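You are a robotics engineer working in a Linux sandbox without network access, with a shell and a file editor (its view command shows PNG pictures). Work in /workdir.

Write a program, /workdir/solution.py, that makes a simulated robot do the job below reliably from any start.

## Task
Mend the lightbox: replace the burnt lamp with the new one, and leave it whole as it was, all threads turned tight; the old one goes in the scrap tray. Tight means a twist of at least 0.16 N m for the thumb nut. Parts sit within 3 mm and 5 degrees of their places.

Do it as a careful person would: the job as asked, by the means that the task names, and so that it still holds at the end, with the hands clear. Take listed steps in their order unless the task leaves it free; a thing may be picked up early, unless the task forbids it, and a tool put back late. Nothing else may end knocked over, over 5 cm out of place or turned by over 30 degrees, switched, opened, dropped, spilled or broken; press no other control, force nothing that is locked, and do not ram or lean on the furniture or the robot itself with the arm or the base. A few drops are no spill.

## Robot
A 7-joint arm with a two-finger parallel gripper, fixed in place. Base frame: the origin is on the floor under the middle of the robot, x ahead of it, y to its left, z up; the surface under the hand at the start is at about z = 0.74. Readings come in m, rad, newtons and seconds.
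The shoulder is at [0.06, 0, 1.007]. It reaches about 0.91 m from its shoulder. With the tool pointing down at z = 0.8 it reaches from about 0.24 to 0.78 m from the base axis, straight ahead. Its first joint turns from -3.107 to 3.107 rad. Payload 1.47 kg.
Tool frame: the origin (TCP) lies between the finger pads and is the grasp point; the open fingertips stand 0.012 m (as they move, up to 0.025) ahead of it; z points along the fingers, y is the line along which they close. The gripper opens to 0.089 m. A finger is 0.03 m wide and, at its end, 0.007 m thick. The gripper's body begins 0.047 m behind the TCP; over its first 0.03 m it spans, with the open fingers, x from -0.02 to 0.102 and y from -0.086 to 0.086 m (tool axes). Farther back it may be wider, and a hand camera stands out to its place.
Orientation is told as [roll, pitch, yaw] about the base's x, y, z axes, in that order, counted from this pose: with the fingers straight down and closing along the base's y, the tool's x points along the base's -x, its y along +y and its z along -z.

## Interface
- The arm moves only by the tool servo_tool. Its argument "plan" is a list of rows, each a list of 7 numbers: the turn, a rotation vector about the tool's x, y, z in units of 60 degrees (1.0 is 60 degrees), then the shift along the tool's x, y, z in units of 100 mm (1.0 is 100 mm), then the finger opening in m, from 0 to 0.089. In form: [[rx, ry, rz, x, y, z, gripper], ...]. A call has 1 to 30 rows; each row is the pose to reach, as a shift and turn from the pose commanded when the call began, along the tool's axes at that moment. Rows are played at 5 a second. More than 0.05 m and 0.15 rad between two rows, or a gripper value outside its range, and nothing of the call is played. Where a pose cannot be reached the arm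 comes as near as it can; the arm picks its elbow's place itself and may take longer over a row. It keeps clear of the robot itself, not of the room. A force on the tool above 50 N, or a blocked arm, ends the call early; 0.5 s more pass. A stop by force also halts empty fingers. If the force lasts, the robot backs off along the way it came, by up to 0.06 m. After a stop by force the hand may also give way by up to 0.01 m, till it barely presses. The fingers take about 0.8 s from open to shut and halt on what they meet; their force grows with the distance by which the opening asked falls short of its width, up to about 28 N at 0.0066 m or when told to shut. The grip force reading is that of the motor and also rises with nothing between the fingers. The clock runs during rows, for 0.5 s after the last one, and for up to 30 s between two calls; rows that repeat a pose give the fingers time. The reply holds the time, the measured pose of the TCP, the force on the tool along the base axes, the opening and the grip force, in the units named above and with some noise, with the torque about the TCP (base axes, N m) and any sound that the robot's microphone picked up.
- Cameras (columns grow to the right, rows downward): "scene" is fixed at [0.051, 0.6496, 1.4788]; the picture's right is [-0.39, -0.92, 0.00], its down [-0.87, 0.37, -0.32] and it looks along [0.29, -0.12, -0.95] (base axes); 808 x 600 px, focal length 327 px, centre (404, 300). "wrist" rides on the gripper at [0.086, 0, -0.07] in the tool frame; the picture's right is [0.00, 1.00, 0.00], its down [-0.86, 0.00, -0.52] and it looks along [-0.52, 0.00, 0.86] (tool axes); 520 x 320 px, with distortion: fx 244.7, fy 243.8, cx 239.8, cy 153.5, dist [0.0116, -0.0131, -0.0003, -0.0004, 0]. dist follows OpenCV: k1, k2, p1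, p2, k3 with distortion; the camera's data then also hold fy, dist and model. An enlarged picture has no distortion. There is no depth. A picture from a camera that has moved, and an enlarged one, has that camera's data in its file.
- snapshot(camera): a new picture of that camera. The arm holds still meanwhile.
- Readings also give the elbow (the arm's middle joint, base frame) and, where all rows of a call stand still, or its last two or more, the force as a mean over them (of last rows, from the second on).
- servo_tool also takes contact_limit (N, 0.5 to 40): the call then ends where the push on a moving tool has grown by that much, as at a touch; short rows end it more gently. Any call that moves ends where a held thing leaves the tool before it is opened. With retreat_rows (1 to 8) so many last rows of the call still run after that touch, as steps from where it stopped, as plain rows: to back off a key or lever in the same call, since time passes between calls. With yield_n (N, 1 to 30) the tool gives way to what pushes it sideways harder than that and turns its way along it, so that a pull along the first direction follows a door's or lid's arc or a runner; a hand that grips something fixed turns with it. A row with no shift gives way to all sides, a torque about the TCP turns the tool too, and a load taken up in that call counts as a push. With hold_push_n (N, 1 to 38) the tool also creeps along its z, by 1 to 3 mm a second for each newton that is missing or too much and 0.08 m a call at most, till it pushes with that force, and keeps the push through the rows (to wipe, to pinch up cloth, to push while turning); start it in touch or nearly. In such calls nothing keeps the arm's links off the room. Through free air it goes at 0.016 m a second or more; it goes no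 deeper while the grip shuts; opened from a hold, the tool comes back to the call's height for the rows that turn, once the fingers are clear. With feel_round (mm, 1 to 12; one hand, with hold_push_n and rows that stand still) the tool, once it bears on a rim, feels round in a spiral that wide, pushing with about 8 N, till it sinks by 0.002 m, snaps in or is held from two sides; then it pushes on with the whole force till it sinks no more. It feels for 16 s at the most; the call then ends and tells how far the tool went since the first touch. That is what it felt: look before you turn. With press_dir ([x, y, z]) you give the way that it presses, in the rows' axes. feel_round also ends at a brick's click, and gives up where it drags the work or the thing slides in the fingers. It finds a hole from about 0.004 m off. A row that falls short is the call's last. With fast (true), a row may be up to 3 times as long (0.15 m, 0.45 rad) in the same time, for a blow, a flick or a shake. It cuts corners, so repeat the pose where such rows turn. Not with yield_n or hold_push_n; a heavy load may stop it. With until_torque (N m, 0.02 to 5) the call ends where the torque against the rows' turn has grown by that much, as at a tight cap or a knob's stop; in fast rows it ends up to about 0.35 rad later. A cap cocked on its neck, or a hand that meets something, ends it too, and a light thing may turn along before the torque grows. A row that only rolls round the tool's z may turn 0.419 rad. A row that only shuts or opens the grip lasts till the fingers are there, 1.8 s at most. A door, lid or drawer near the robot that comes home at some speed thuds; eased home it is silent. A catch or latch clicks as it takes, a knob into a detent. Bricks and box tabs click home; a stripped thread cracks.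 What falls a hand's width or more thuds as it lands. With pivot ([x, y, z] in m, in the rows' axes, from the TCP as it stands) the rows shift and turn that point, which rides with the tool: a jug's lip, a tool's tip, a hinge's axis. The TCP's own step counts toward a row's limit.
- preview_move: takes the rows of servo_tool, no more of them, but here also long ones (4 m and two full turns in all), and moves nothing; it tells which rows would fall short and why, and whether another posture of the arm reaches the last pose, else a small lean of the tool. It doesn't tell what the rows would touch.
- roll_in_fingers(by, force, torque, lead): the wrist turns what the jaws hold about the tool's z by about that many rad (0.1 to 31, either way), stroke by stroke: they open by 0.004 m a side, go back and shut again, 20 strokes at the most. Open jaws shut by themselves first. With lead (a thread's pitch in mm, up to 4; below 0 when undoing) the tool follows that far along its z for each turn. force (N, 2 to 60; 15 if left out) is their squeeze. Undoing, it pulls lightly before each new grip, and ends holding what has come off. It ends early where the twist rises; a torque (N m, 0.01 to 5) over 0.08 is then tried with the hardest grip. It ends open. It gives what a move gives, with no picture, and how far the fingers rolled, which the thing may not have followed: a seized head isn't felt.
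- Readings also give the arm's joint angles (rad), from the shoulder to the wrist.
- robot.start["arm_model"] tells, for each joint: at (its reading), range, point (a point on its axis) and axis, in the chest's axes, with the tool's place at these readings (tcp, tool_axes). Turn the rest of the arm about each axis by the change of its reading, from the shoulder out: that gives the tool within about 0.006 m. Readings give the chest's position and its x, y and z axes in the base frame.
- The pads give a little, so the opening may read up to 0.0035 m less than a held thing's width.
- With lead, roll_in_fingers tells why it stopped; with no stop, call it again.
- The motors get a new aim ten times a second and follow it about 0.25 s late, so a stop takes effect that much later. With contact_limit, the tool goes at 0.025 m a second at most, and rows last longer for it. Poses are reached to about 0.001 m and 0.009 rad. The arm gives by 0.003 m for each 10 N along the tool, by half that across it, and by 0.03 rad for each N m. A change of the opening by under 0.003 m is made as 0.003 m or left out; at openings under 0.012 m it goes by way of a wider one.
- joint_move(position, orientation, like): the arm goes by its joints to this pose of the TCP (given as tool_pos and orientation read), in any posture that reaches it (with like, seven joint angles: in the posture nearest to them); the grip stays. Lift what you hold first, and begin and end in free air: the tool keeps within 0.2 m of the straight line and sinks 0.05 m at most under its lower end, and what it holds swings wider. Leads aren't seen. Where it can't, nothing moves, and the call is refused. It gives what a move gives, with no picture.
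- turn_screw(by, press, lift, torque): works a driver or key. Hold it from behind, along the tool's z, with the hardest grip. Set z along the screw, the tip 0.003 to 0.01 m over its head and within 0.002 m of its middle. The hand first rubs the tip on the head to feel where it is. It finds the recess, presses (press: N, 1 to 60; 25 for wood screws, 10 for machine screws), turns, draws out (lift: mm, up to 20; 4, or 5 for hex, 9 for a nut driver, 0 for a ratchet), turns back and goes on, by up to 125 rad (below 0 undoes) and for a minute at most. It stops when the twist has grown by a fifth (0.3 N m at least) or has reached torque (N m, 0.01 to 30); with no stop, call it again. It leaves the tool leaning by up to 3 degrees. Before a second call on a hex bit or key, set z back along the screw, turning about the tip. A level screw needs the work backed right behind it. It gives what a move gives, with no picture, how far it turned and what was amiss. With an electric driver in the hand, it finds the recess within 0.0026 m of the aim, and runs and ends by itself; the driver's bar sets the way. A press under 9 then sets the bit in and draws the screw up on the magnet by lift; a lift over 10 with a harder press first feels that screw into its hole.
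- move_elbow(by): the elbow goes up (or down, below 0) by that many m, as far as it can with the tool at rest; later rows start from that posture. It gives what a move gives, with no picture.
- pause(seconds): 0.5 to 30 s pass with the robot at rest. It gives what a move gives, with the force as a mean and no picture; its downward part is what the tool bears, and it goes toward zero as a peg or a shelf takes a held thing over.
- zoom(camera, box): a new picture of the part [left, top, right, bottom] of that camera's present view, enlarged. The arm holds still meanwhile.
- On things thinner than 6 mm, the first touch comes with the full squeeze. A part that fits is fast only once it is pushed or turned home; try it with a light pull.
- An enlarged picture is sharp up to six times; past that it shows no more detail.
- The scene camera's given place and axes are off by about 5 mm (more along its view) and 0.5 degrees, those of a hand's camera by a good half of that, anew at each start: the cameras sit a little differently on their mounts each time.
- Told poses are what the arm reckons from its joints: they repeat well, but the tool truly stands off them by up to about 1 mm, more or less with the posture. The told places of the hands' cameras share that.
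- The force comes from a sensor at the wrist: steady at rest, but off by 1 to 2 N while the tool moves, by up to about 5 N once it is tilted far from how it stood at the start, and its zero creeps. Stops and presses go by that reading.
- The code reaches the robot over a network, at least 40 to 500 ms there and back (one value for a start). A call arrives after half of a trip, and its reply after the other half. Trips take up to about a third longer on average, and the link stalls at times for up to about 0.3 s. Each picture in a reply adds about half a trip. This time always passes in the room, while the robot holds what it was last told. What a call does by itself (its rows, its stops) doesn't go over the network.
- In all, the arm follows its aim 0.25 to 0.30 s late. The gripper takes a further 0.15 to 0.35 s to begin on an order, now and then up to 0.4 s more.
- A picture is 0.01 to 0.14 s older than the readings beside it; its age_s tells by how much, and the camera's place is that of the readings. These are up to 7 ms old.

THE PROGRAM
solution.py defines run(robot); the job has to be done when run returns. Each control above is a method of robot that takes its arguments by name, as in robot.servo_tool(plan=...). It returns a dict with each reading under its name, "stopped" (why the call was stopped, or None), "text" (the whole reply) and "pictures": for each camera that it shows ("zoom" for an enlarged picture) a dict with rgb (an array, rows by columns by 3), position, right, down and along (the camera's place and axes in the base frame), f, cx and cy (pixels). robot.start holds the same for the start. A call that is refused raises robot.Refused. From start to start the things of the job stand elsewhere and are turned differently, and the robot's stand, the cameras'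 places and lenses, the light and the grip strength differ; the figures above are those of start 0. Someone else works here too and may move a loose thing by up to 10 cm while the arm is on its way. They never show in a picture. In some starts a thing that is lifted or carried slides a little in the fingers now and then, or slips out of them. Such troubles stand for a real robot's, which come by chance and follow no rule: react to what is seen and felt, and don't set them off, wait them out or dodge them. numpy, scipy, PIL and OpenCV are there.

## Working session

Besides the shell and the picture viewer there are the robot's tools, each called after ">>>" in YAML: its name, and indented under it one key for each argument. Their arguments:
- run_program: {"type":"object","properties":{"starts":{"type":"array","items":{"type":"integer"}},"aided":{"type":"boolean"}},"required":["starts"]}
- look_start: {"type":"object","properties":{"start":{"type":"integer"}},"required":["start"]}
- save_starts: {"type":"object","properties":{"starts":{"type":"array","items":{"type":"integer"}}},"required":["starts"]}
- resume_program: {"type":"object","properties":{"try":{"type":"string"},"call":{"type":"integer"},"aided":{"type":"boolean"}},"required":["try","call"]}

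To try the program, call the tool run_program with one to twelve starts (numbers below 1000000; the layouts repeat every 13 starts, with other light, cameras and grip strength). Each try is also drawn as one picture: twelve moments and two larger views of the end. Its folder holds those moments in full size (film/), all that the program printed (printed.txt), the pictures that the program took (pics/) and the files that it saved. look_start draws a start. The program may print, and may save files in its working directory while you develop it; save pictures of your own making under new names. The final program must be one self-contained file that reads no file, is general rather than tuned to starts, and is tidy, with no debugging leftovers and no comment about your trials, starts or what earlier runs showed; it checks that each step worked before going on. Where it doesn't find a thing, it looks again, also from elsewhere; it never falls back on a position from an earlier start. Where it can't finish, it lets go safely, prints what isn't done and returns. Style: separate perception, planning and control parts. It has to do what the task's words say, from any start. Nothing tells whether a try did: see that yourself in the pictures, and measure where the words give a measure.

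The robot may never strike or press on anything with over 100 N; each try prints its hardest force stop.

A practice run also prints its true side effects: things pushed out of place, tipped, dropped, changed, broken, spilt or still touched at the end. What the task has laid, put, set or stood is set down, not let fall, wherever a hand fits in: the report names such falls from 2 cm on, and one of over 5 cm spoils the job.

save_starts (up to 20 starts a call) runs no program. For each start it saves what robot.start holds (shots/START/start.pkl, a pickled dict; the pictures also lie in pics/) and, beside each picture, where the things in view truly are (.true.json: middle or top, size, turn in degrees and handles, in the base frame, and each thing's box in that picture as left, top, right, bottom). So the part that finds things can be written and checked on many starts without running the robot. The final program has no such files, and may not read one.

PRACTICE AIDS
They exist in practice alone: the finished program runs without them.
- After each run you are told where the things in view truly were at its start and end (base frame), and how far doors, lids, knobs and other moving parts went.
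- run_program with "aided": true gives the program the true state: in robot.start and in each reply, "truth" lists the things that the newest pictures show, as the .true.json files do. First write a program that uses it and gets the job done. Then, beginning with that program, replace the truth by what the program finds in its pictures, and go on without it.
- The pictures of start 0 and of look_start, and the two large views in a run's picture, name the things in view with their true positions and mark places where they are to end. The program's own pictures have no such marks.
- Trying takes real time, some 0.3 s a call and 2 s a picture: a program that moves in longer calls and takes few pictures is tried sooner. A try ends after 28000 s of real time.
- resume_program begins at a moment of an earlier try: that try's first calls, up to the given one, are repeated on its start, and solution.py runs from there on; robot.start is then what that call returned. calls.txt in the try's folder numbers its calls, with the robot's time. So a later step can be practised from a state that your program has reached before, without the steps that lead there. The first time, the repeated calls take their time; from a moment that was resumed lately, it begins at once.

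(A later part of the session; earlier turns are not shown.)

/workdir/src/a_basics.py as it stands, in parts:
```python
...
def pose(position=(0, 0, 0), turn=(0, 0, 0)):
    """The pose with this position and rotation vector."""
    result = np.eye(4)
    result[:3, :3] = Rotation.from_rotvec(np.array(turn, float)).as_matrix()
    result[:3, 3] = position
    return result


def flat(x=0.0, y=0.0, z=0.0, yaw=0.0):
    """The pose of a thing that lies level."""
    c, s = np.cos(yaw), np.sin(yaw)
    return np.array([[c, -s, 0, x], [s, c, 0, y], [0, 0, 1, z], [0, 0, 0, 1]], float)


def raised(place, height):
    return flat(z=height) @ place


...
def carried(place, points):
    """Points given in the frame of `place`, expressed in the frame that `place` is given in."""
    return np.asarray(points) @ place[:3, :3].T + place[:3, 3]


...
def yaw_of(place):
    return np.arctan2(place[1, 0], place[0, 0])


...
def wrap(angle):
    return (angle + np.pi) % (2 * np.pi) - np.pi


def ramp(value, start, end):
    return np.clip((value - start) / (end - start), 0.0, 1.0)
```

```bash
cd /workdir/src
cat > b_models.py <<'E'
# ---------------------------------------------------------------------------------------------
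# Models: the shapes of the parts and of the hand
# ---------------------------------------------------------------------------------------------

class Shape:
    """What can be seen of a thing, in a frame whose origin is the middle of its underside.

    edges:  rows of point (3), direction (3), the radius of the rod whose side the edge is (signed,
            else 0) and 1 where the edge shows from straight above.
    blocks: the low and high corners of the solid boxes that hide edges.
    paint:  pairs of a colour's name and the points that have this colour.
    """

    def __init__(self, edges=(), blocks=(), paint=()):
        self.edges = np.reshape(edges, (-1, 8)).astype(float)
        self.blocks = np.reshape(blocks, (-1, 2, 3)).astype(float)
        self.paint = list(paint)

    def __add__(self, other):
        return Shape(np.vstack([self.edges, other.edges]), np.vstack([self.blocks, other.blocks]),
                     self.paint + other.paint)

    def at(self, x=0.0, z=0.0):
        shift = np.array([x, 0.0, z])
        return Shape(self.edges + np.r_[shift, np.zeros(5)], self.blocks + shift,
                     [(colour, points + shift) for colour, points in self.paint])

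    def hidden(self, points, eye):
        """Which of the points a block hides from the eye."""
        if not len(self.blocks):
            return np.zeros(len(points), bool)
        ray = (eye - points)[:, None] + 1e-9
        low = (self.blocks[:, 0] + 2e-4 - points[:, None]) / ray
        high = (self.blocks[:, 1] - 2e-4 - points[:, None]) / ray
        enters, leaves = np.minimum(low, high).max(2), np.maximum(low, high).min(2)
        return ((enters < leaves) & (leaves > 0) & (enters < 1)).any(1)


def edge(start, end, upper=True, radius=0.0):
    start, end = np.array(start, float), np.array(end, float)
    length = norm(end - start)
    count = int(np.clip(length / 0.003, 3, 24))
    return Shape([[*(start + (end - start) * part), *((end - start) / length), radius, upper]
                  for part in (np.arange(count) + 1) / (count + 1)])


def outline(x, y, z, upper=True):
    corners = [(x, y, z), (-x, y, z), (-x, -y, z), (x, -y, z)]
    return sum((edge(corners[i - 1], corners[i], upper) for i in range(4)), Shape())


def ring(radius, z, count):
    turns = np.linspace(0, 2 * np.pi, count, endpoint=False)
    return Shape([[radius * c, radius * s, z, -s, c, 0, 0, 1]
                  for c, s in zip(np.cos(turns), np.sin(turns))])


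def rod(radius, low, high):
    return sum((edge((0, 0, low), (0, 0, high), False, side) for side in (radius, -radius)), Shape())


def block(x, y, low, high):
    return Shape(blocks=[[(-x, -y, low), (x, y, high)]])


def bar(x, y, low, high):
    return block(x, y, low, high) + outline(x, y, high) + outline(x, y, low, False)


def walls(x, y, inner_x, inner_y, low, high):
    """A bar with a rectangular opening through it."""
    blocks = [[(-x, -y, low), (-inner_x, y, high)], [(inner_x, -y, low), (x, y, high)],
              [(-x, -y, low), (x, -inner_y, high)], [(-x, inner_y, low), (x, y, high)]]
    return (Shape(blocks=blocks) + outline(x, y, high) + outline(x, y, low, False)
            + outline(inner_x, inner_y, high) + outline(inner_x, inner_y, low, False))


def pair(shape, x):
    return shape.at(x) + shape.at(-x)


def lattice(x, y, z, along, across):
    return np.array(list(itertools.product(np.linspace(-x, x, along), np.linspace(-y, y, across), [z])))


def painted(colour, *points):
    return Shape(paint=[(colour, np.vstack(points))])


STUD_X, STUD_TOP, PIN_TOP = 0.106, 0.056, 0.015
LAMP_SEAT, FACE_SEAT, FRAME_SEAT, NUT_SEAT = 0.004, 0.016, 0.034, 0.044
TRAY_FLOOR = 0.004

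HOUSING = (bar(0.142, 0.032, 0, LAMP_SEAT) + walls(0.120, 0.026, 0.088, 0.022, LAMP_SEAT, FACE_SEAT)
           + pair(ring(0.0025, LAMP_SEAT, 6), 0.131) + pair(rod(0.003, FACE_SEAT, STUD_TOP - 0.003), STUD_X))
NEW_LAMP = (bar(0.075, 0.009, 0, 0.020) + painted('white', lattice(0.068, 0.006, 0.020, 10, 2)))
BURNT_LAMP = bar(0.075, 0.009, 0, 0.020) + painted('brown', lattice(0.070, 0.007, 0.020, 10, 2))
FACE = (bar(0.120, 0.026, 0, 0.018) + outline(0.090, 0.022, 0.018) + pair(ring(0.003, 0.018, 8), STUD_X)
        + painted('red', lattice(0.082, 0.017, 0.018, 12, 2), lattice(0.078, 0, 0.018, 2, 1))
        + painted('white', lattice(0.106, 0.016, 0.018, 2, 2)))
FRAME = (walls(0.122, 0.028, 0.088, 0.020, 0, 0.010) + pair(ring(0.003, 0.010, 8), STUD_X)
         + painted('dark', lattice(0.106, 0.016, 0.010, 2, 2), lattice(0.080, 0.024, 0.010, 6, 2)))
NUT = (ring(0.013, 0.014, 24) + ring(0.0035, 0.014, 12) + rod(0.013, 0.004, 0.014)
       + block(0.012, 0.006, 0.002, 0.0138) + block(0.006, 0.012, 0.002, 0.0138)
       + block(0.009, 0.009, 0.002, 0.0138))
TRAY = (outline(0.100, 0.045, 0.025) + painted('blue', lattice(0.090, 0.035, 0.025, 8, 4))
        + painted('other than blue', lattice(0.135, 0.025, 0.025, 2, 3), lattice(0.070, 0.075, 0.025, 4, 2)))


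E
cat > c_perception.py <<'E'
# ---------------------------------------------------------------------------------------------
# Perception: from pictures to poses
# ---------------------------------------------------------------------------------------------

class View:
    """One picture and its camera."""

    def __init__(self, picture, correction, grey=None):
        self.rgb = np.float32(picture['rgb'][..., :3])
        self.told = pose(picture['position'])
        axes = np.column_stack([picture['right'], picture['down'], picture['along']])
        self.told[:3, :3] = Rotation.from_matrix(axes).as_matrix()
        self.camera = self.told @ correction
        self.focal = np.array([picture['f'], picture.get('fy', picture['f'])])
        self.centre = np.array([picture['cx'], picture['cy']])
        self.lens = picture.get('dist', np.zeros(5))
        self.grey = self.usual_grey() if grey is None else grey
        self.open = np.zeros(self.rgb.shape[:2], np.uint8)
        self.open[3:-3, 3:-3] = 1

    def usual_grey(self):
        pixels = self.rgb[::4, ::4].reshape(-1, 3)
        plain = (pixels.max(1) < 1.25 * pixels.min(1)) & (abs(pixels.mean(1) - 120) < 55)
        return np.median(pixels[plain], 0) if plain.sum() > 50 else np.full(3, 120.0)

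    def project(self, points, camera=None):
        local = carried(inverse(self.camera if camera is None else camera), points)
        depth = np.maximum(local[..., 2], 1e-3)
        x, y = np.clip(local[..., 0] / depth, -9, 9), np.clip(local[..., 1] / depth, -9, 9)
        k1, k2, p1, p2, k3 = self.lens
        r2 = np.minimum(x * x + y * y, 2.5)
        gain = 1 + r2 * (k1 + r2 * (k2 + r2 * k3))
        bent = np.stack([x * gain + 2 * p1 * x * y + p2 * (r2 + 2 * x * x),
                         y * gain + 2 * p2 * x * y + p1 * (r2 + 2 * y * y)], -1)
        return bent * self.focal + self.centre

    def cover(self, place, blocks):
        """Leaves out the part of the picture that these blocks take up."""
        for low, high in blocks:
            corners = carried(place, list(itertools.product(*zip(low, high))))
            hull = cv2.convexHull(np.int32(np.round(self.project(corners))))
            cv2.fillConvexPoly(self.open, hull, 0)
            cv2.polylines(self.open, [hull], True, 0, 5)

    def read(self, pixels):
        """The colours at a two-dimensional array of pixel places."""
        return cv2.remap(self.rgb, np.float32(pixels), None, cv2.INTER_LINEAR, borderMode=cv2.BORDER_REPLICATE)

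    def shows(self, pixels):
        rows, columns = self.open.shape
        u = np.clip(np.round(pixels[..., 0]), 0, columns - 1).astype(int)
        v = np.clip(np.round(pixels[..., 1]), 0, rows - 1).astype(int)
        return self.open[v, u] > 0

    def likeness(self, rgb, colour):
        """How well these pixel values match the named colour, from 0 to 1, the table being grey."""
        red, green, blue = np.moveaxis(np.log((rgb + 4) / (self.grey + 4)), -1, 0)
        light = (red + green + blue) / 3
        tint = np.maximum(abs(red - blue), 1.5 * abs(red - green))
        if colour == 'red':
            return ramp(red - green, 0.4, 0.7)
        if colour == 'blue':
            return ramp(blue - red, 0.3, 0.6)
        if colour == 'other than blue':
            return ramp(blue - red, 0.6, 0.3)
        if colour == 'brown':
            return ramp(red - blue, 0.2, 0.45) * ramp(red - green, 0.8, 0.6)
        if colour == 'white':
            return ramp(light, 0.1, 0.35) * ramp(tint, 0.45, 0.3)
        if colour == 'dark':
            return ramp(light, -0.1, -0.45) * ramp(tint, 0.5, 0.3)
        return ramp(tint, 0.2, 0.1) * ramp(light, -0.9, -0.65) * ramp(light, 0.42, 0.3)


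def ground(centre, reach, cell, z):
    """A level square of points round the centre; the first index runs along x, the second along y."""
    steps = np.arange(-round(reach / cell), round(reach / cell) + 1) * cell
    x, y = np.meshgrid(centre[0] + steps, centre[1] + steps, indexing='ij')
    return np.stack([x, y, np.full_like(x, z)], -1)


DIRECTIONS = 8


def top_view(views, points, colours):
    """Maps over a level grid, at half its fineness: edges by direction, and the given colours."""
    size = points[::2, ::2].shape[:2]
    maps = {key: np.full(size, 0.25 * 0.01, np.float32) for key in [*range(DIRECTIONS), *colours]}
    count = np.full(size, 0.01, np.float32)
    for view in views:
        pixels = view.project(points)
        seen = np.float32(view.shows(pixels[::2, ::2]))
        if not seen.any():
            continue
        rgb = cv2.GaussianBlur(view.read(pixels), (0, 0), 0.7)
        gx, gy = np.gradient(rgb, axis=(0, 1))
        scale = 3 * (rgb.mean(2) + 30) ** 2
        xx, xy, yy = [cv2.blur((a * b).sum(2) / scale, (3, 3)) for a, b in ((gx, gx), (gx, gy), (gy, gy))]
        for k in range(DIRECTIONS):
            c, s = np.cos(k * np.pi / DIRECTIONS), np.sin(k * np.pi / DIRECTIONS)
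            along = np.maximum(c * c * xx + 2 * c * s * xy + s * s * yy, 0)
            sharp = np.maximum(np.sqrt(np.maximum(xx + yy - along, 0)) - np.sqrt(along), 0)[::2, ::2]
            maps[k] += seen * sharp ** 2 / (sharp ** 2 + 0.018 ** 2)
        for colour in colours:
            maps[colour] += seen * view.likeness(rgb[::2, ::2], colour)
        count += seen
    return {key: total / count for key, total in maps.items()}


def candidates(views, shape, around, reach, cell, yaws, count=4):
    """The level poses within `reach` of `around` at which the shape best matches the views."""
    edges = shape.edges[(shape.edges[:, 7] > 0) & ~shape.hidden(shape.edges[:, :3], 10 * UP)]
    edges = edges[::1 + len(edges) // 160]
    points = np.vstack([edges[:, :3]] + [spots for _, spots in shape.paint])
    colours = [colour for colour, spots in shape.paint for _ in spots]
    weights = np.concatenate([np.full(len(edges), 1 / len(edges))]
                             + [np.full(len(spots), 0.7 / len(spots) / len(shape.paint))
                                for _, spots in shape.paint]).astype(np.float32)
    heights = np.round(points[:, 2], 4)
    inner, border = round(reach / cell), int(norm(points[:, :2], axis=1).max() / cell) + 2
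    maps = {z: top_view(views, ground(around[:2, 3], (inner + border) * cell, cell / 2, around[2, 3] + z),
                        {colour for colour, _ in shape.paint}) for z in set(heights)}
    side = 2 * inner + 1
    best, best_yaw = np.zeros((side, side), np.float32), np.zeros((side, side))
    for yaw in yaws:
        starts = border + np.round(carried(flat(yaw=yaw), points)[:, :2] / cell).astype(int)
        turns = np.round((np.arctan2(edges[:, 4], edges[:, 3]) + yaw) * DIRECTIONS / np.pi).astype(int)
        score = np.zeros_like(best)
        for (i, j), z, key, weight in zip(starts, heights, [*(turns % DIRECTIONS), *colours], weights):
            score += weight * maps[z][key][i:i + side, j:j + side]
        best_yaw[score > best] = yaw
        best = np.maximum(best, score)
    found = []
    for _ in range(count):
        i, j = np.unravel_index(best.argmax(), best.shape)
        found.append((best[i, j] / weights.sum(), flat(around[0, 3] + (i - inner) * cell,
                      around[1, 3] + (j - inner) * cell, around[2, 3], best_yaw[i, j])))
        cv2.circle(best, (int(j), int(i)), 3, 0, -1)
    return found


def match_edges(view, shape, place, reach):
    """Pairs the shape's visible edge points with picture edges up to `reach` pixels beside them.

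    Gives the points, the edges' normals in the picture, the pixels found and their strengths.
    """
    eye = carried(inverse(place), view.camera[:3, 3])
    points, along, radius = shape.edges[:, :3], shape.edges[:, 3:6], shape.edges[:, 6:7]
    aside = np.cross(along, points - eye)
    points = points + radius * aside / (norm(aside, axis=1, keepdims=True) + 1e-9)
    pixels = view.project(carried(place, points))
    along = view.project(carried(place, points + 1e-3 * along)) - pixels
    along /= norm(along, axis=1, keepdims=True) + 1e-9
    keep = view.shows(pixels) & ~shape.hidden(points, eye)
    points, pixels, along = points[keep], pixels[keep], along[keep]
    normals = along[:, ::-1] * [1, -1]
    if not keep.any():
        return points, normals, pixels, np.zeros(0)
    steps = np.arange(-reach - 1, reach + 1.1, 0.5)
    line = pixels[:, None] + steps[:, None] * normals[:, None]
    profile = sum(view.read(line + shift * along[:, None]) for shift in (-1, 0, 1)) / 3
    slope = norm(profile[:, 2:] - profile[:, :-2], axis=2)
    before, here, after = slope[:, :-2], slope[:, 1:-1], slope[:, 2:]
    strength = here / (profile[:, 2:-2].mean(2) + 30) * (here >= before) * (here > after)
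    strength = strength ** 2 / (strength ** 2 + 0.06 ** 2)
    row, peak = np.arange(len(points)), (strength * np.exp(-(steps[2:-2] / reach) ** 2)).argmax(1)
    bend = np.minimum(before - 2 * here + after, -1e-6)[row, peak]
    offset = steps[2:-2][peak] + 0.25 * np.clip((before - after)[row, peak] / bend, -1, 1)
    return points, normals, pixels + offset[:, None] * normals, strength[row, peak]


def fit(views, shape, arrange, spreads, reaches=(5, 4, 3, 2, 2, 1.5, 1.5)):
    """The parameters, each about its spread from zero, that lay the shape's edges on the views' edges.

    arrange(parameters, number of the view) gives the poses of the shape and of that view's camera.
    """
    spreads = np.array(spreads, float)
    values = np.zeros(len(spreads))
    for reach in reaches:
        stiffness, pull = np.eye(len(values)), -values
        for number, view in enumerate(views):
            place, view.camera = arrange(values * spreads, number)
            points, normals, pixels, strength = match_edges(view, shape, place, reach)

            def misses(trial):
                moved, camera = arrange(trial * spreads, number)
                return ((view.project(carried(moved, points), camera) - pixels) * normals).sum(1)

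            miss = misses(values)
            slopes = np.column_stack([(misses(values + 0.01 * step) - miss) / 0.01
                                      for step in np.eye(len(values))])
            weights = strength / (1 + (miss / (0.4 * reach)) ** 2) ** 2
            stiffness += slopes.T @ (weights[:, None] * slopes)
            pull -= slopes.T @ (weights * miss)
        values = values + np.linalg.solve(stiffness, pull)
    return values * spreads


def refine(views, shape, place, spreads, **options):
    """The pose near `place` that fits best; spreads are for its x, y, z and its turns about them."""
    cameras = [view.camera for view in views]
    change = fit(views, shape, lambda v, n: (place @ pose(v[:3], v[3:]), cameras[n]), spreads, **options)
    return place @ pose(change[:3], change[3:])


def agreement(views, shape, place):
    """How well the edges and the colours match at this pose, and how many edge points are in sight."""
    support, tints = [], []
    for view in views:
        points, _, pixels, strength = match_edges(view, shape, place, 1.5)
        miss = norm(pixels - view.project(carried(place, points)), axis=1)
        support.extend(strength * ramp(miss, 1.4, 0.7))
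        eye = carried(inverse(place), view.camera[:3, 3])
        for colour, spots in shape.paint:
            pixels = view.project(carried(place, spots))
            pixels = pixels[view.shows(pixels) & ~shape.hidden(spots, eye)]
            if len(pixels):
                tints.extend(view.likeness(view.read(pixels[None])[0], colour))
    return np.mean(support or [0]), np.mean(tints or [1]), len(support)


E
cat > /workdir/dev/core.py <<'E'
import sys,pickle,glob,json,os
for f in sorted(glob.glob('/workdir/src/[a-z]_*.py')): exec(compile(open(f).read(),f,'exec'),globals())
np.set_printoptions(precision=4,suppress=True,linewidth=170)
from PIL import Image
def loadpic(f):
    p=json.load(open(f[:-4]+'.json')); p={k:(np.array(v) if isinstance(v,list) else v) for k,v in p.items()}; p['rgb']=np.array(Image.open(f).convert('RGB')); return p
def overlay(view,items,k=2):
    im=cv2.resize(np.uint8(view.rgb*(0.6+0.4*view.open[...,None])+np.array([0,50,0])*(1-view.open[...,None])),None,fx=k,fy=k,interpolation=cv2.INTER_CUBIC)
    for shape,place in items:
        pts,n,px,st=match_edges(view,shape,place,1.5)
        u=view.project(carried(place,pts))
        for a,b,s in zip(u,px,st):
            good=s>0.4 and norm(a-b)<1
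            cv2.circle(im,tuple(int(round(x*16)) for x in ((a+0.5)*k-0.5)),16,(0,255,0) if good else (255,0,255),-1,cv2.LINE_AA,4)
    return im
def sheet(ims,cols,out='/tmp/m.png'):
    h=max(i.shape[0] for i in ims);w=max(i.shape[1] for i in ims)
    W=np.zeros((h*((len(ims)+cols-1)//cols),w*cols,3),np.uint8)
    for n,i in enumerate(ims): W[(n//cols)*h:(n//cols)*h+i.shape[0],(n%cols)*w:(n%cols)*w+i.shape[1]]=i
    Image.fromarray(W).save(out)
def tpose(t,z=None): return flat(t['centre'][0],t['centre'][1],t['foot_top_z'][0] if z is None else z,np.radians(t['yaw']))
E
cd /workdir/dev; cat > t1.py <<'E'
from core import *
import time
BOX=HOUSING+FACE.at(z=FACE_SEAT)+FRAME.at(z=FRAME_SEAT)+pair(NUT.at(z=NUT_SEAT),STUD_X)
ims=[]
for f in sorted(glob.glob('../runs/015_start*/data.pkl')):
    D=pickle.load(open(f,'rb')); t=[t for t in D[-1]['truth'] if t['name']=='lightbox housing'][0]; P=tpose(t)
    V=[View(d['pic'],np.eye(4)) for d in D if d['tag']=='near']
    t0=time.time(); out=[]
    for v in V:
        c=candidates([v],BOX,P,0.05,0.002,np.arange(0,np.pi,0.025),1)[0]
        Q=refine([v],BOX,c[1],[.005,.005,.004,.005,.005,.05]); E=inverse(P)@Q
        out.append((round(float(c[0]),2),np.round(E[:3,3]*1e3,1).tolist(),round(float(np.degrees(wrap(2*yaw_of(E))/2)),1),np.round(agreement([v],BOX,Q),2).tolist()))
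        if len(ims)<4 and v is not V[2]: ims.append(overlay(v,[(BOX,Q)]))
    print(f[12:19],round(time.time()-t0,1)); [print('  ',o) for o in out]
sheet(ims,2)
E
python t1.py
```

```text
start1/ 1.9
   (0.63, [1.4, -0.7, -1.3], -0.2, [0.69, 0.76, 441.0])
   (0.62, [5.6, 0.2, -1.4], -0.0, [0.67, 0.89, 365.0])
   (0.64, [0.7, 1.1, -3.4], -0.4, [0.87, 0.94, 313.0])
   (0.58, [-4.0, 2.4, -0.2], 0.1, [0.61, 0.99, 421.0])
   (0.6, [-3.5, 0.3, -2.6], -0.3, [0.87, 0.93, 266.0])
start11 1.8
   (0.68, [-0.6, 3.7, 0.2], -0.2, [0.84, 0.99, 414.0])
   (0.64, [-2.0, 0.0, 0.7], -0.0, [0.89, 0.95, 263.0])
   (0.62, [0.2, -2.7, 0.4], 0.1, [0.85, 0.94, 427.0])
   (0.67, [3.6, -1.8, 1.0], -0.1, [0.75, 0.96, 319.0])
   (0.68, [4.3, 1.9, 0.1], -0.1, [0.79, 0.94, 382.0])
start12 1.7
   (0.65, [-0.7, -3.8, 4.4], 0.6, [0.88, 0.81, 439.0])
   (0.64, [2.3, -1.9, 2.1], 0.7, [0.68, 0.86, 386.0])
   (0.62, [-1.6, 0.8, 2.1], 0.7, [0.79, 0.95, 289.0])
   (0.61, [-4.7, 0.2, 0.7], 0.7, [0.65, 0.98, 422.0])
   (0.62, [-3.3, -1.4, 3.3], 0.6, [0.85, 0.97, 280.0])
start2/ 2.1
   (0.73, [-2.4, -0.8, -1.2], -0.3, [0.75, 0.88, 443.0])
   (0.67, [-1.1, -2.9, -1.1], -0.1, [0.66, 0.74, 411.0])
   (0.6, [1.6, -2.8, -0.8], -0.2, [0.79, 0.96, 262.0])
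   (0.61, [1.7, -0.8, -1.4], -0.0, [0.71, 1.0, 422.0])
   (0.67, [-0.6, 0.7, -1.8], -0.2, [0.86, 0.96, 322.0])
start4/ 1.7
   (0.74, [-1.6, -3.5, -0.5], 0.0, [0.85, 0.96, 418.0])
   (0.69, [1.3, -2.6, -0.9], 0.2, [0.79, 0.95, 418.0])
   (0.59, [2.4, -0.2, -1.2], 0.1, [0.85, 0.95, 215.0])
   (0.66, [-0.1, 1.5, -0.5], 0.1, [0.85, 0.99, 424.0])
   (0.68, [-2.7, -0.4, -1.4], 0.1, [0.89, 0.99, 387.0])
start8/ 1.8
   (0.63, [4.5, -2.2, -0.8], 0.5, [0.8, 0.73, 427.0])
   (0.6, [4.3, 2.6, -0.7], 0.5, [0.77, 0.92, 268.0])
   (0.64, [-0.7, 3.0, -1.3], 0.5, [0.68, 0.99, 408.0])
   (0.63, [-3.8, -1.0, -1.2], 0.7, [0.71, 0.95, 418.0])
   (0.59, [-0.8, -4.2, -2.0], 0.5, [0.82, 0.95, 216.0])
start9/ 1.7
   (0.59, [5.0, -1.6, 2.1], -0.3, [0.72, 0.98, 432.0])
   (0.58, [0.7, 4.3, -0.2], -0.1, [0.76, 0.95, 296.0])
   (0.57, [-2.0, 5.0, 1.0], -0.2, [0.84, 0.86, 234.0])
   (0.68, [-3.2, 1.8, 1.6], -0.3, [0.72, 0.92, 315.0])
   (0.65, [-2.5, -2.6, 2.1], -0.3, [0.73, 0.93, 384.0])
```

View /tmp/m.png

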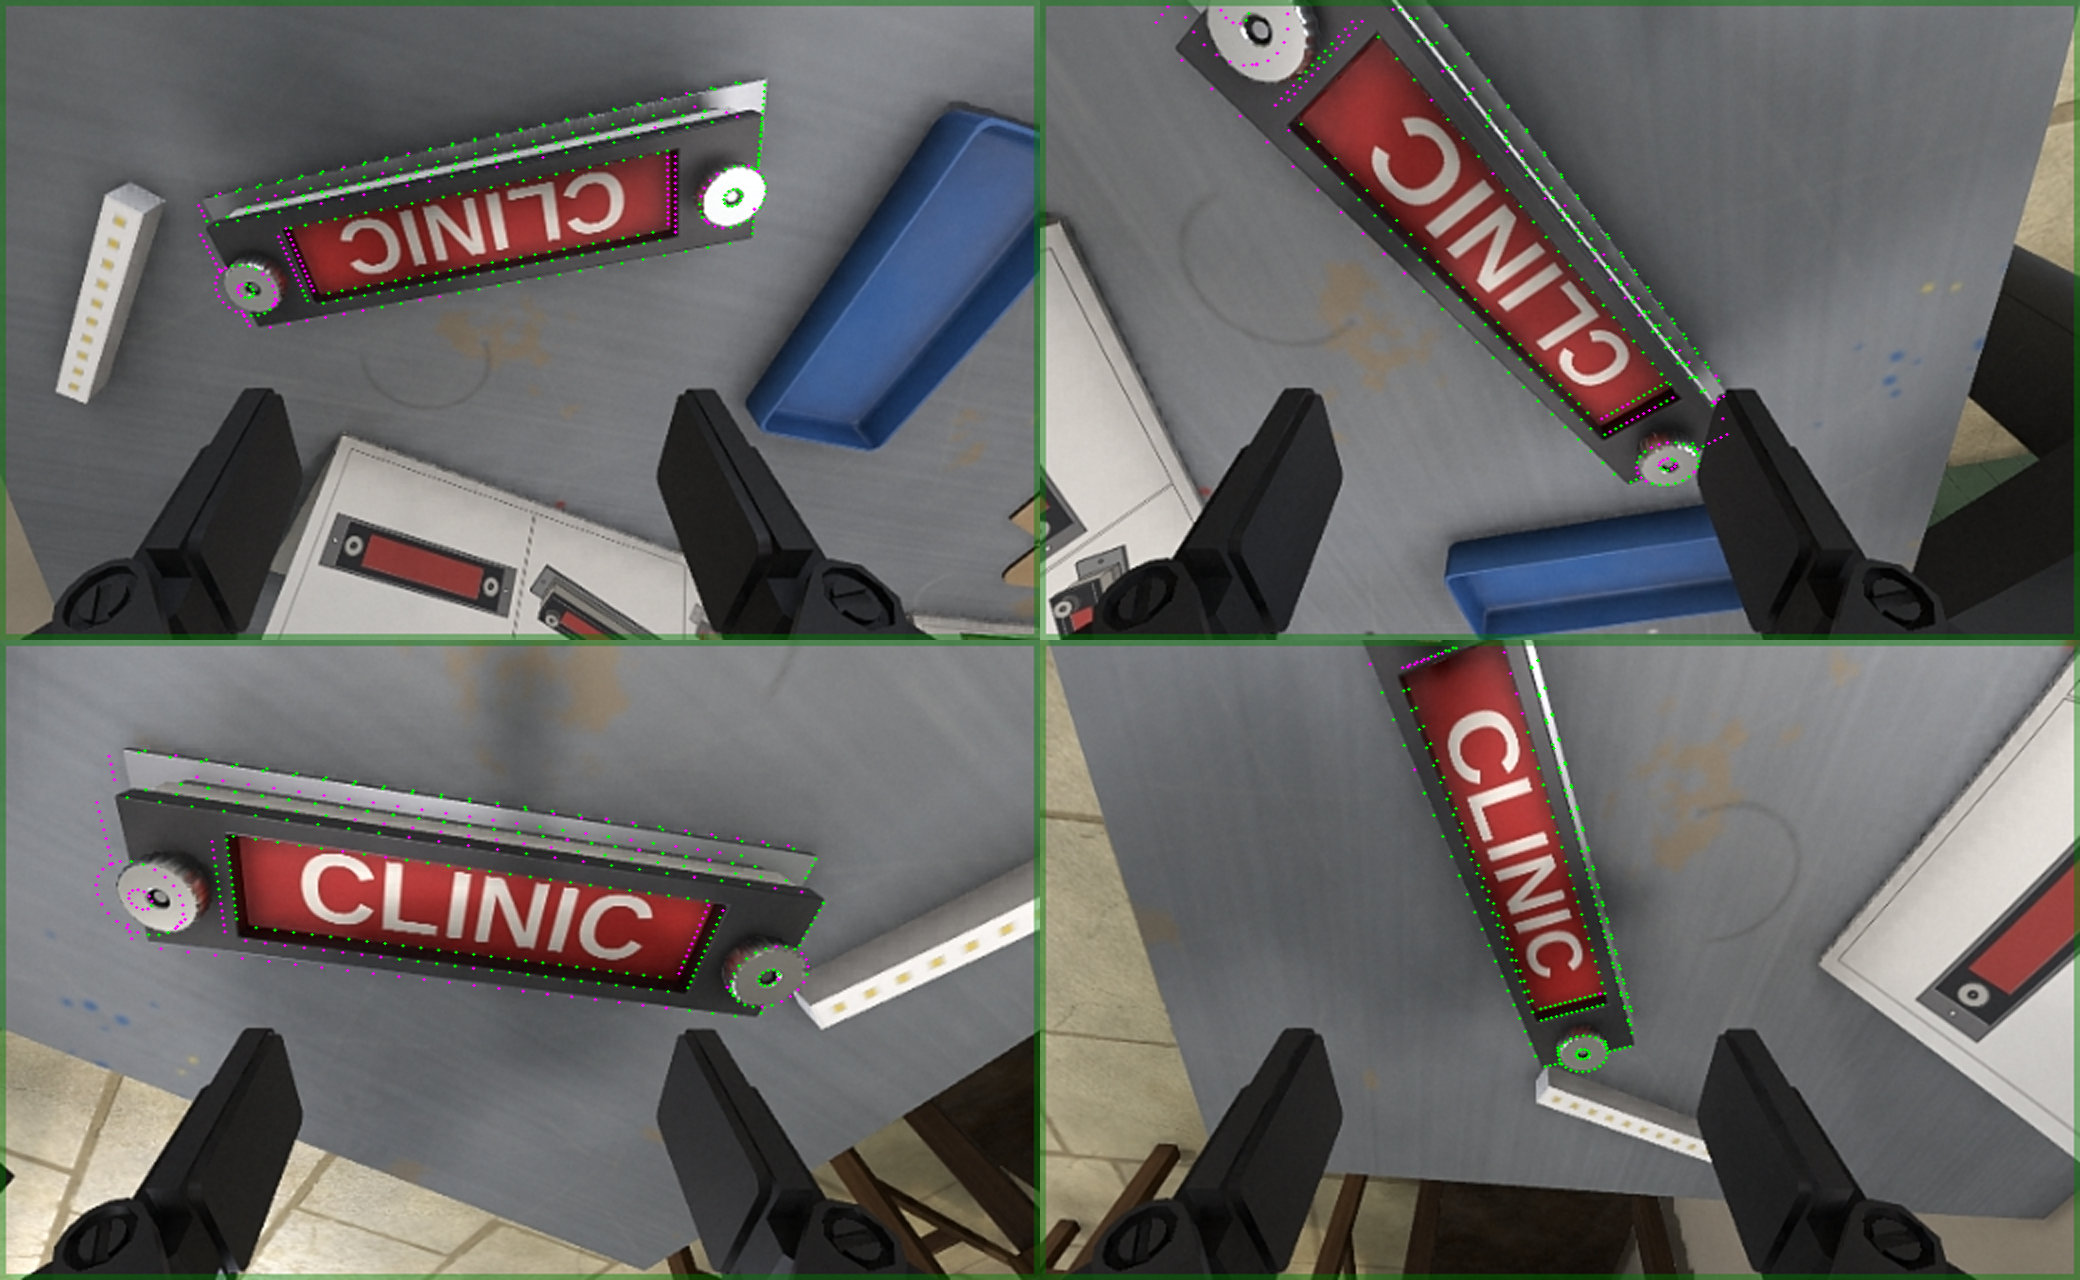

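```bash
cd /workdir/dev; cat > t2.py <<'E'
from core import *
from scipy.optimize import least_squares
# manual-free: fit with only the trusted outer features, multi-start in z and x
CORE=(bar(0.142,0.032,0,0.004)+bar(.122,.028,.034,.044)+block(.12,.026,.004,.034)+pair(NUT.at(z=NUT_SEAT),STUD_X))
def best(v,shape,P):
    R=[]
    for dz in (-.004,0,.004):
        for c in candidates([v],shape,raised(P,dz),0.012,0.002,yaw_of(P)+np.arange(-3,4)*0.012,2):
            Q=refine([v],shape,c[1],[.005,.005,.004,.005,.005,.05],reaches=(6,6,4,4,3,2,2,1.5)); R.append((agreement([v],shape,Q)[0],Q))
    return max(R,key=lambda r:r[0])
ims=[]
for f in sorted(glob.glob('../runs/015_start*/data.pkl')):
    D=pickle.load(open(f,'rb')); t=[t for t in D[-1]['truth'] if t['name']=='lightbox housing'][0]; P=tpose(t)
    V=[View(d['pic'],np.eye(4)) for d in D if d['tag']=='near']
    B=[best(v,CORE,P) for v in V]
    def res(x):
        C=pose(x[:3],x[3:6]); Q=P@flat(*x[6:10]); r=[x[:3]/.003,x[3:6]/.005,[x[8]/.0003]]
        for v,(s,b) in zip(V,B):
            E=inverse(inverse(v.told@C)@Q)@(inverse(v.told)@b); r+=[E[:3,3]/.0005,[wrap(2*yaw_of(E))/2/.003]]
        return np.concatenate(r)
    x=least_squares(res,np.zeros(10),x_scale=.001,loss='soft_l1').x
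    told=[v.told for v in V]
    def arr(p,n): return P@flat(*(x[6:10]+p[6:10])), pose(p[10+3*n:13+3*n])@told[n]@pose(x[:3]+p[:3],x[3:6]+p[3:6])
    p=fit(V,CORE,arr,[.003]*3+[.005]*3+[.003,.003,.0002,.01]+[.00005]*15,reaches=(3,3,2,2,1.5,1.5))
    y=x+p[:10]; C=pose(y[:3],y[3:6]); Q=P@flat(*y[6:10])
    print(f[12:19],np.round([b[0] for b in B],2),'cam',np.round(y[:6]*1e3,1),'box',np.round(y[6:]*1e3,1),'agree',np.round(agreement(V,CORE,Q)[0],2))
    for v in V:
        v.camera=v.told@C; E=inverse(Q)@refine([v],CORE,Q,[.005,.005,1e-5,1e-5,1e-5,.05],reaches=(2,2,1.5,1.5)); print('    ',np.round(E[:2,3]*1e3,2),round(yaw_of(E)*1e3,1),end='')
    print()
    pickle.dump((C,Q),open(f[:-8]+'cal.pkl','wb'))
    if len(ims)<8:
        for v in (V[0],V[3]):
            g=np.stack(list(np.meshgrid(np.arange(-750,751)*.0002,np.arange(-180,181)*.0002))+[np.full((361,1501),.044)],-1)
            im=np.uint8(np.clip(v.read(v.project(carried(Q,g)))*1.5,0,255)).copy()
            for xx in range(0,1501,50): cv2.line(im,(xx,175),(xx,185 if xx!=750 else 200),(0,255,0),1)
            for yy in range(30,361,50): cv2.line(im,(745,yy),(755,yy),(0,255,0),1)
            ims.append(im)
sheet(ims[:4],1)
E
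python t2.py
```

```text
start1/ [0.89 0.84 0.95 0.85 0.96] cam [ 0.4  1.7 -3.9 -4.1  0.3  0.1] box [-0.6  0.7 -0.  -5.1] agree 0.88
     [-0.07  0.04] -0.9     [0.01 0.01] -0.2     [-0.    0.11] 0.5     [ 0.13 -0.08] 1.7     [-0.74 -0.03] -0.6
start11 [0.88 0.87 0.83 0.8  0.81] cam [ 0.3 -2.  -1.7  4.1  1.2  0.8] box [ 1.2  0.5 -0.  -1.1] agree 0.83
     [0.03 0.21] -2.0     [-0.05 -0.03] 1.1     [ 0.1  -0.09] 1.7     [0.02 0.05] 0.6     [-0.4 -0.1] -2.2
start12 [0.86 0.76 0.94 0.82 0.89] cam [0.3 0.7 4.7 2.5 2.9 1.4] box [-1.  -1.   0.  10.7] agree 0.84
     [0.   0.11] -0.7     [ 0.02 -0.04] 0.4     [ 0.08 -0.03] 0.7     [0.04 0.08] 0.7     [-0.54 -0.13] -0.4
start2/ [0.82 0.66 0.85 0.75 0.91] cam [-2.6  0.2 -1.6 -4.5  2.1  1.8] box [-0.5 -0.9 -0.  -4.1] agree 0.77
     [0.04 0.09] -0.7     [ 0.08 -0.03] 1.2     [-0.1  -0.01] -0.1     [ 0.08 -0.05] 1.0     [-0.38  0.07] -0.8
start4/ [0.84 0.78 0.87 0.85 0.91] cam [ 0.2  1.2 -0.1 -6.1  1.5  0.7] box [-0.3 -0.9 -0.   2. ] agree 0.83
     [-0.19  0.07] -0.1     [ 0.01 -0.01] -0.2     [0.46 0.13] 0.1     [ 0.18 -0.02] 1.3     [ 0.08 -0.2 ] -1.4
start8/ [0.82 0.8  0.76 0.71 0.84] cam [ 4.4  1.2 -0.3 -4.2 -2.6 -2.3] box [ 0.6 -0.5 -0.  10.2] agree 0.76
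     [0.14 0.06] -0.0     [-0.04 -0.05] -1.3     [ 0.21 -0.09] 1.5     [-0.11 -0.21] -2.1     [-0.19  0.22] -1.7
start9/ [0.76 0.88 0.94 0.81 0.73] cam [2.  2.7 3.7 4.2 3.7 1.9] box [ 0.1  0.8  0.  -4.5] agree 0.79
     [ 0.41 -0.16] -1.2     [-0.38  0.18] -0.8     [-0.16 -0.05] 1.3     [0.16 0.08] -0.5     [-0.23 -0.11] -1.6
```

View /tmp/m.png

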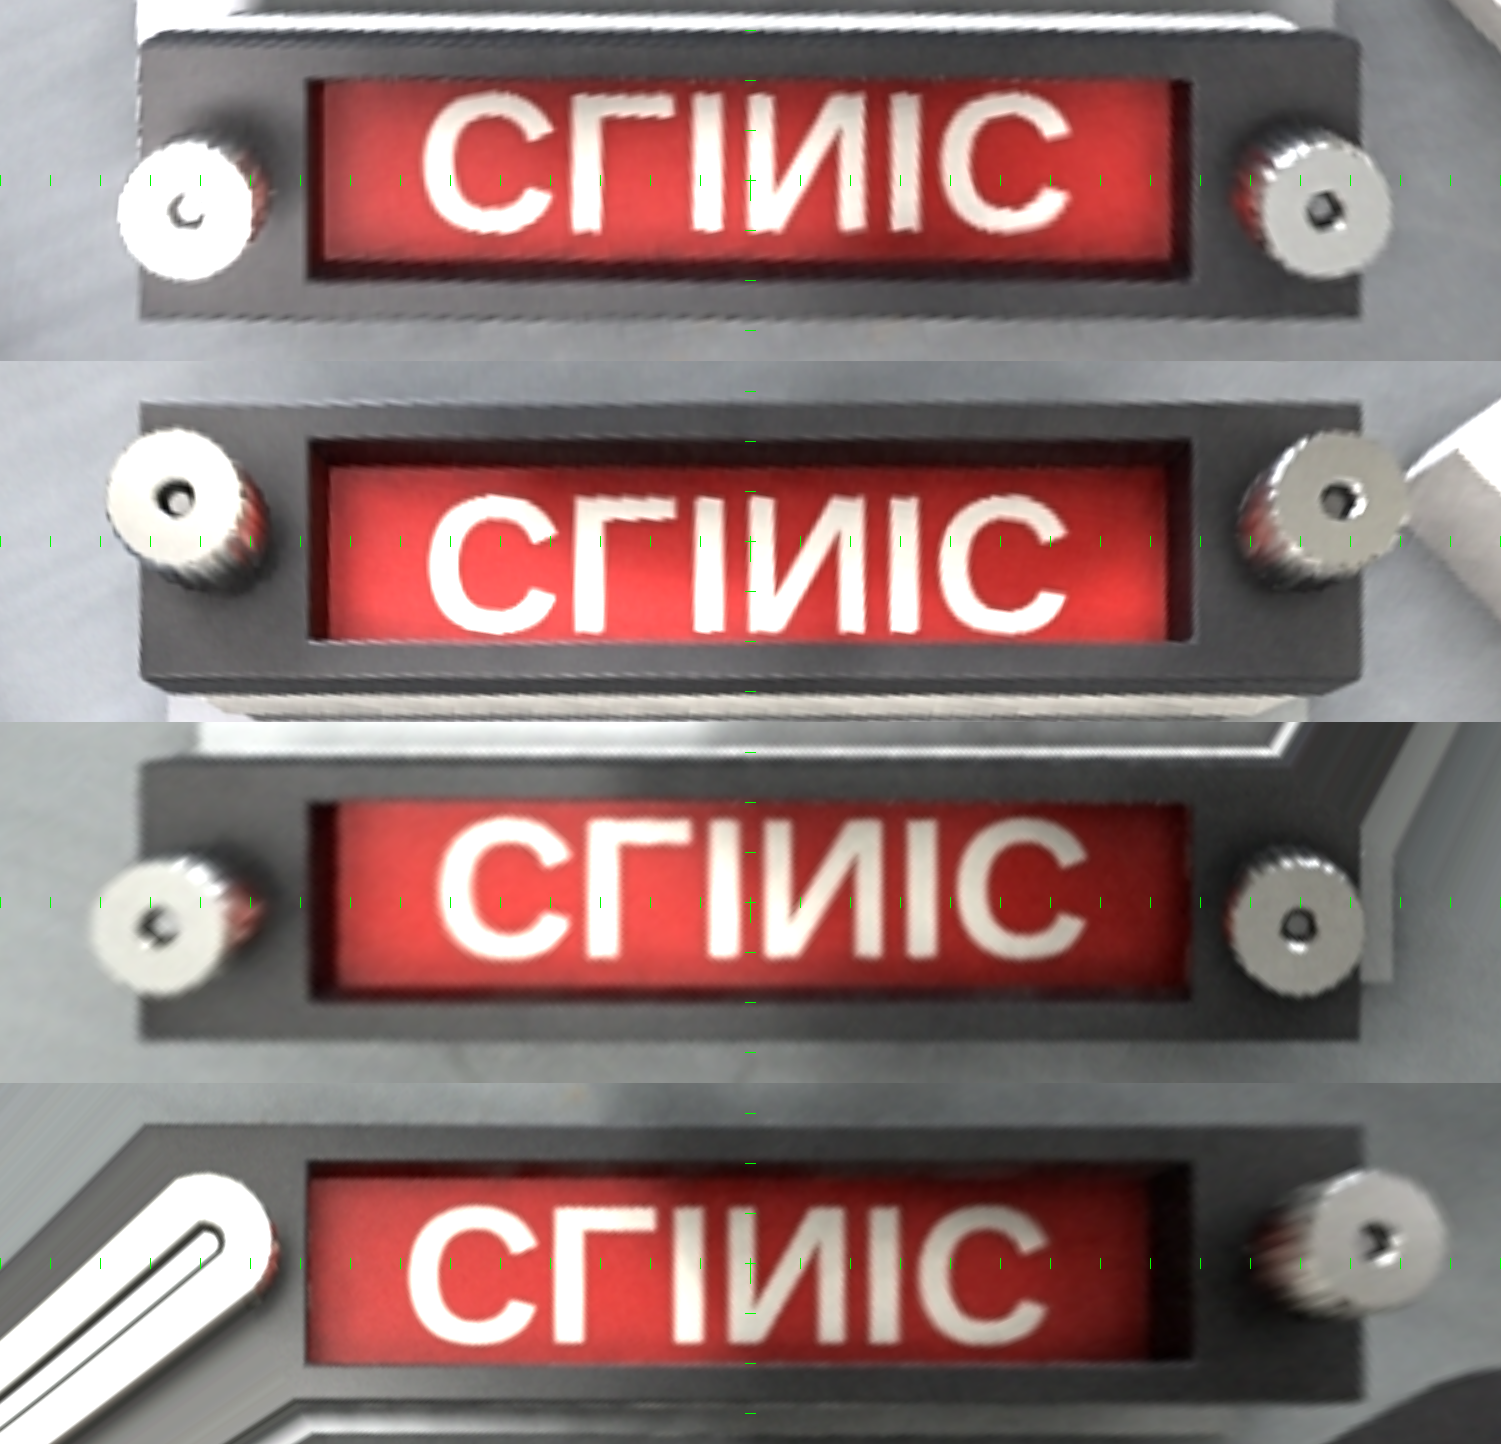

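```bash
cd /workdir/dev; cat > t3.py <<'E'
from core import *
from scipy.optimize import least_squares
def L(n):
    return View(loadpic(glob.glob(f'../runs/0[01][891]_start3/pics/{n:03d}_wrist.png')[0]),np.eye(4))
def best(v,shape,P,reach=0.012,yaws=None):
    R=[]
    for dz in (-.004,0,.004):
        for c in candidates([v],shape,raised(P,dz),reach,0.002,yaw_of(P)+np.arange(-5,6)*0.015 if yaws is None else yaws,2):
            Q=refine([v],shape,c[1],[.005,.005,.004,.005,.005,.05],reaches=(6,6,4,4,3,2,2,1.5)); R.append((agreement([v],shape,Q)[0],Q))
    return max(R,key=lambda r:r[0])
def ortho(v,Q,z,x=750,y=190):
    g=np.stack(list(np.meshgrid(np.arange(-x,x+1)*.0002,-np.arange(-y,y+1)*.0002))+[np.full((2*y+1,2*x+1),z)],-1)
    im=np.uint8(np.clip(v.read(v.project(carried(Q,g)))*1.1,0,255)).copy()
    for xx in range(x%50,2*x+1,50): cv2.line(im,(xx,y-5),(xx,y+5 if xx!=x else y+20),(0,255,0),1)
    for yy in range(y%50,2*y+1,50): cv2.line(im,(x-5,yy),(x+5,yy),(0,255,0),1)
    return im
if __name__=='__main__':
    P=flat(.643,.233,.74,np.radians(-81)); ims=[]
    PL=bar(0.142,0.032,0,0.004)+block(.12,.024,.004,.016)+pair(rod(0.003, FACE_SEAT, STUD_TOP - 0.003), STUD_X)
    for n in (113,138):
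        v=L(n); s,Q=best(v,PL,P,0.02); print(n,s,Q[:3,3],np.degrees(yaw_of(Q))); ims+=[ortho(v,Q,.016)]
    ims+=[ortho(v,Q,.004)]
    v=L(138); s,Q=best(v,bar(.12,.026,0,.018),P@flat(y=-0.07),0.03,np.arange(0,np.pi,.02)); print(s,Q[:3,3]); ims+=[ortho(v,Q,.018)]
    sheet(ims,1)
E
python t3.py
```

```text
113 0.69792216805894 [0.6427 0.235  0.7436] -81.06745933941383
138 0.6626850989365346 [0.6432 0.2346 0.7427] -81.45289435154493
0.7557027141571696 [0.568  0.2033 0.748 ]
```

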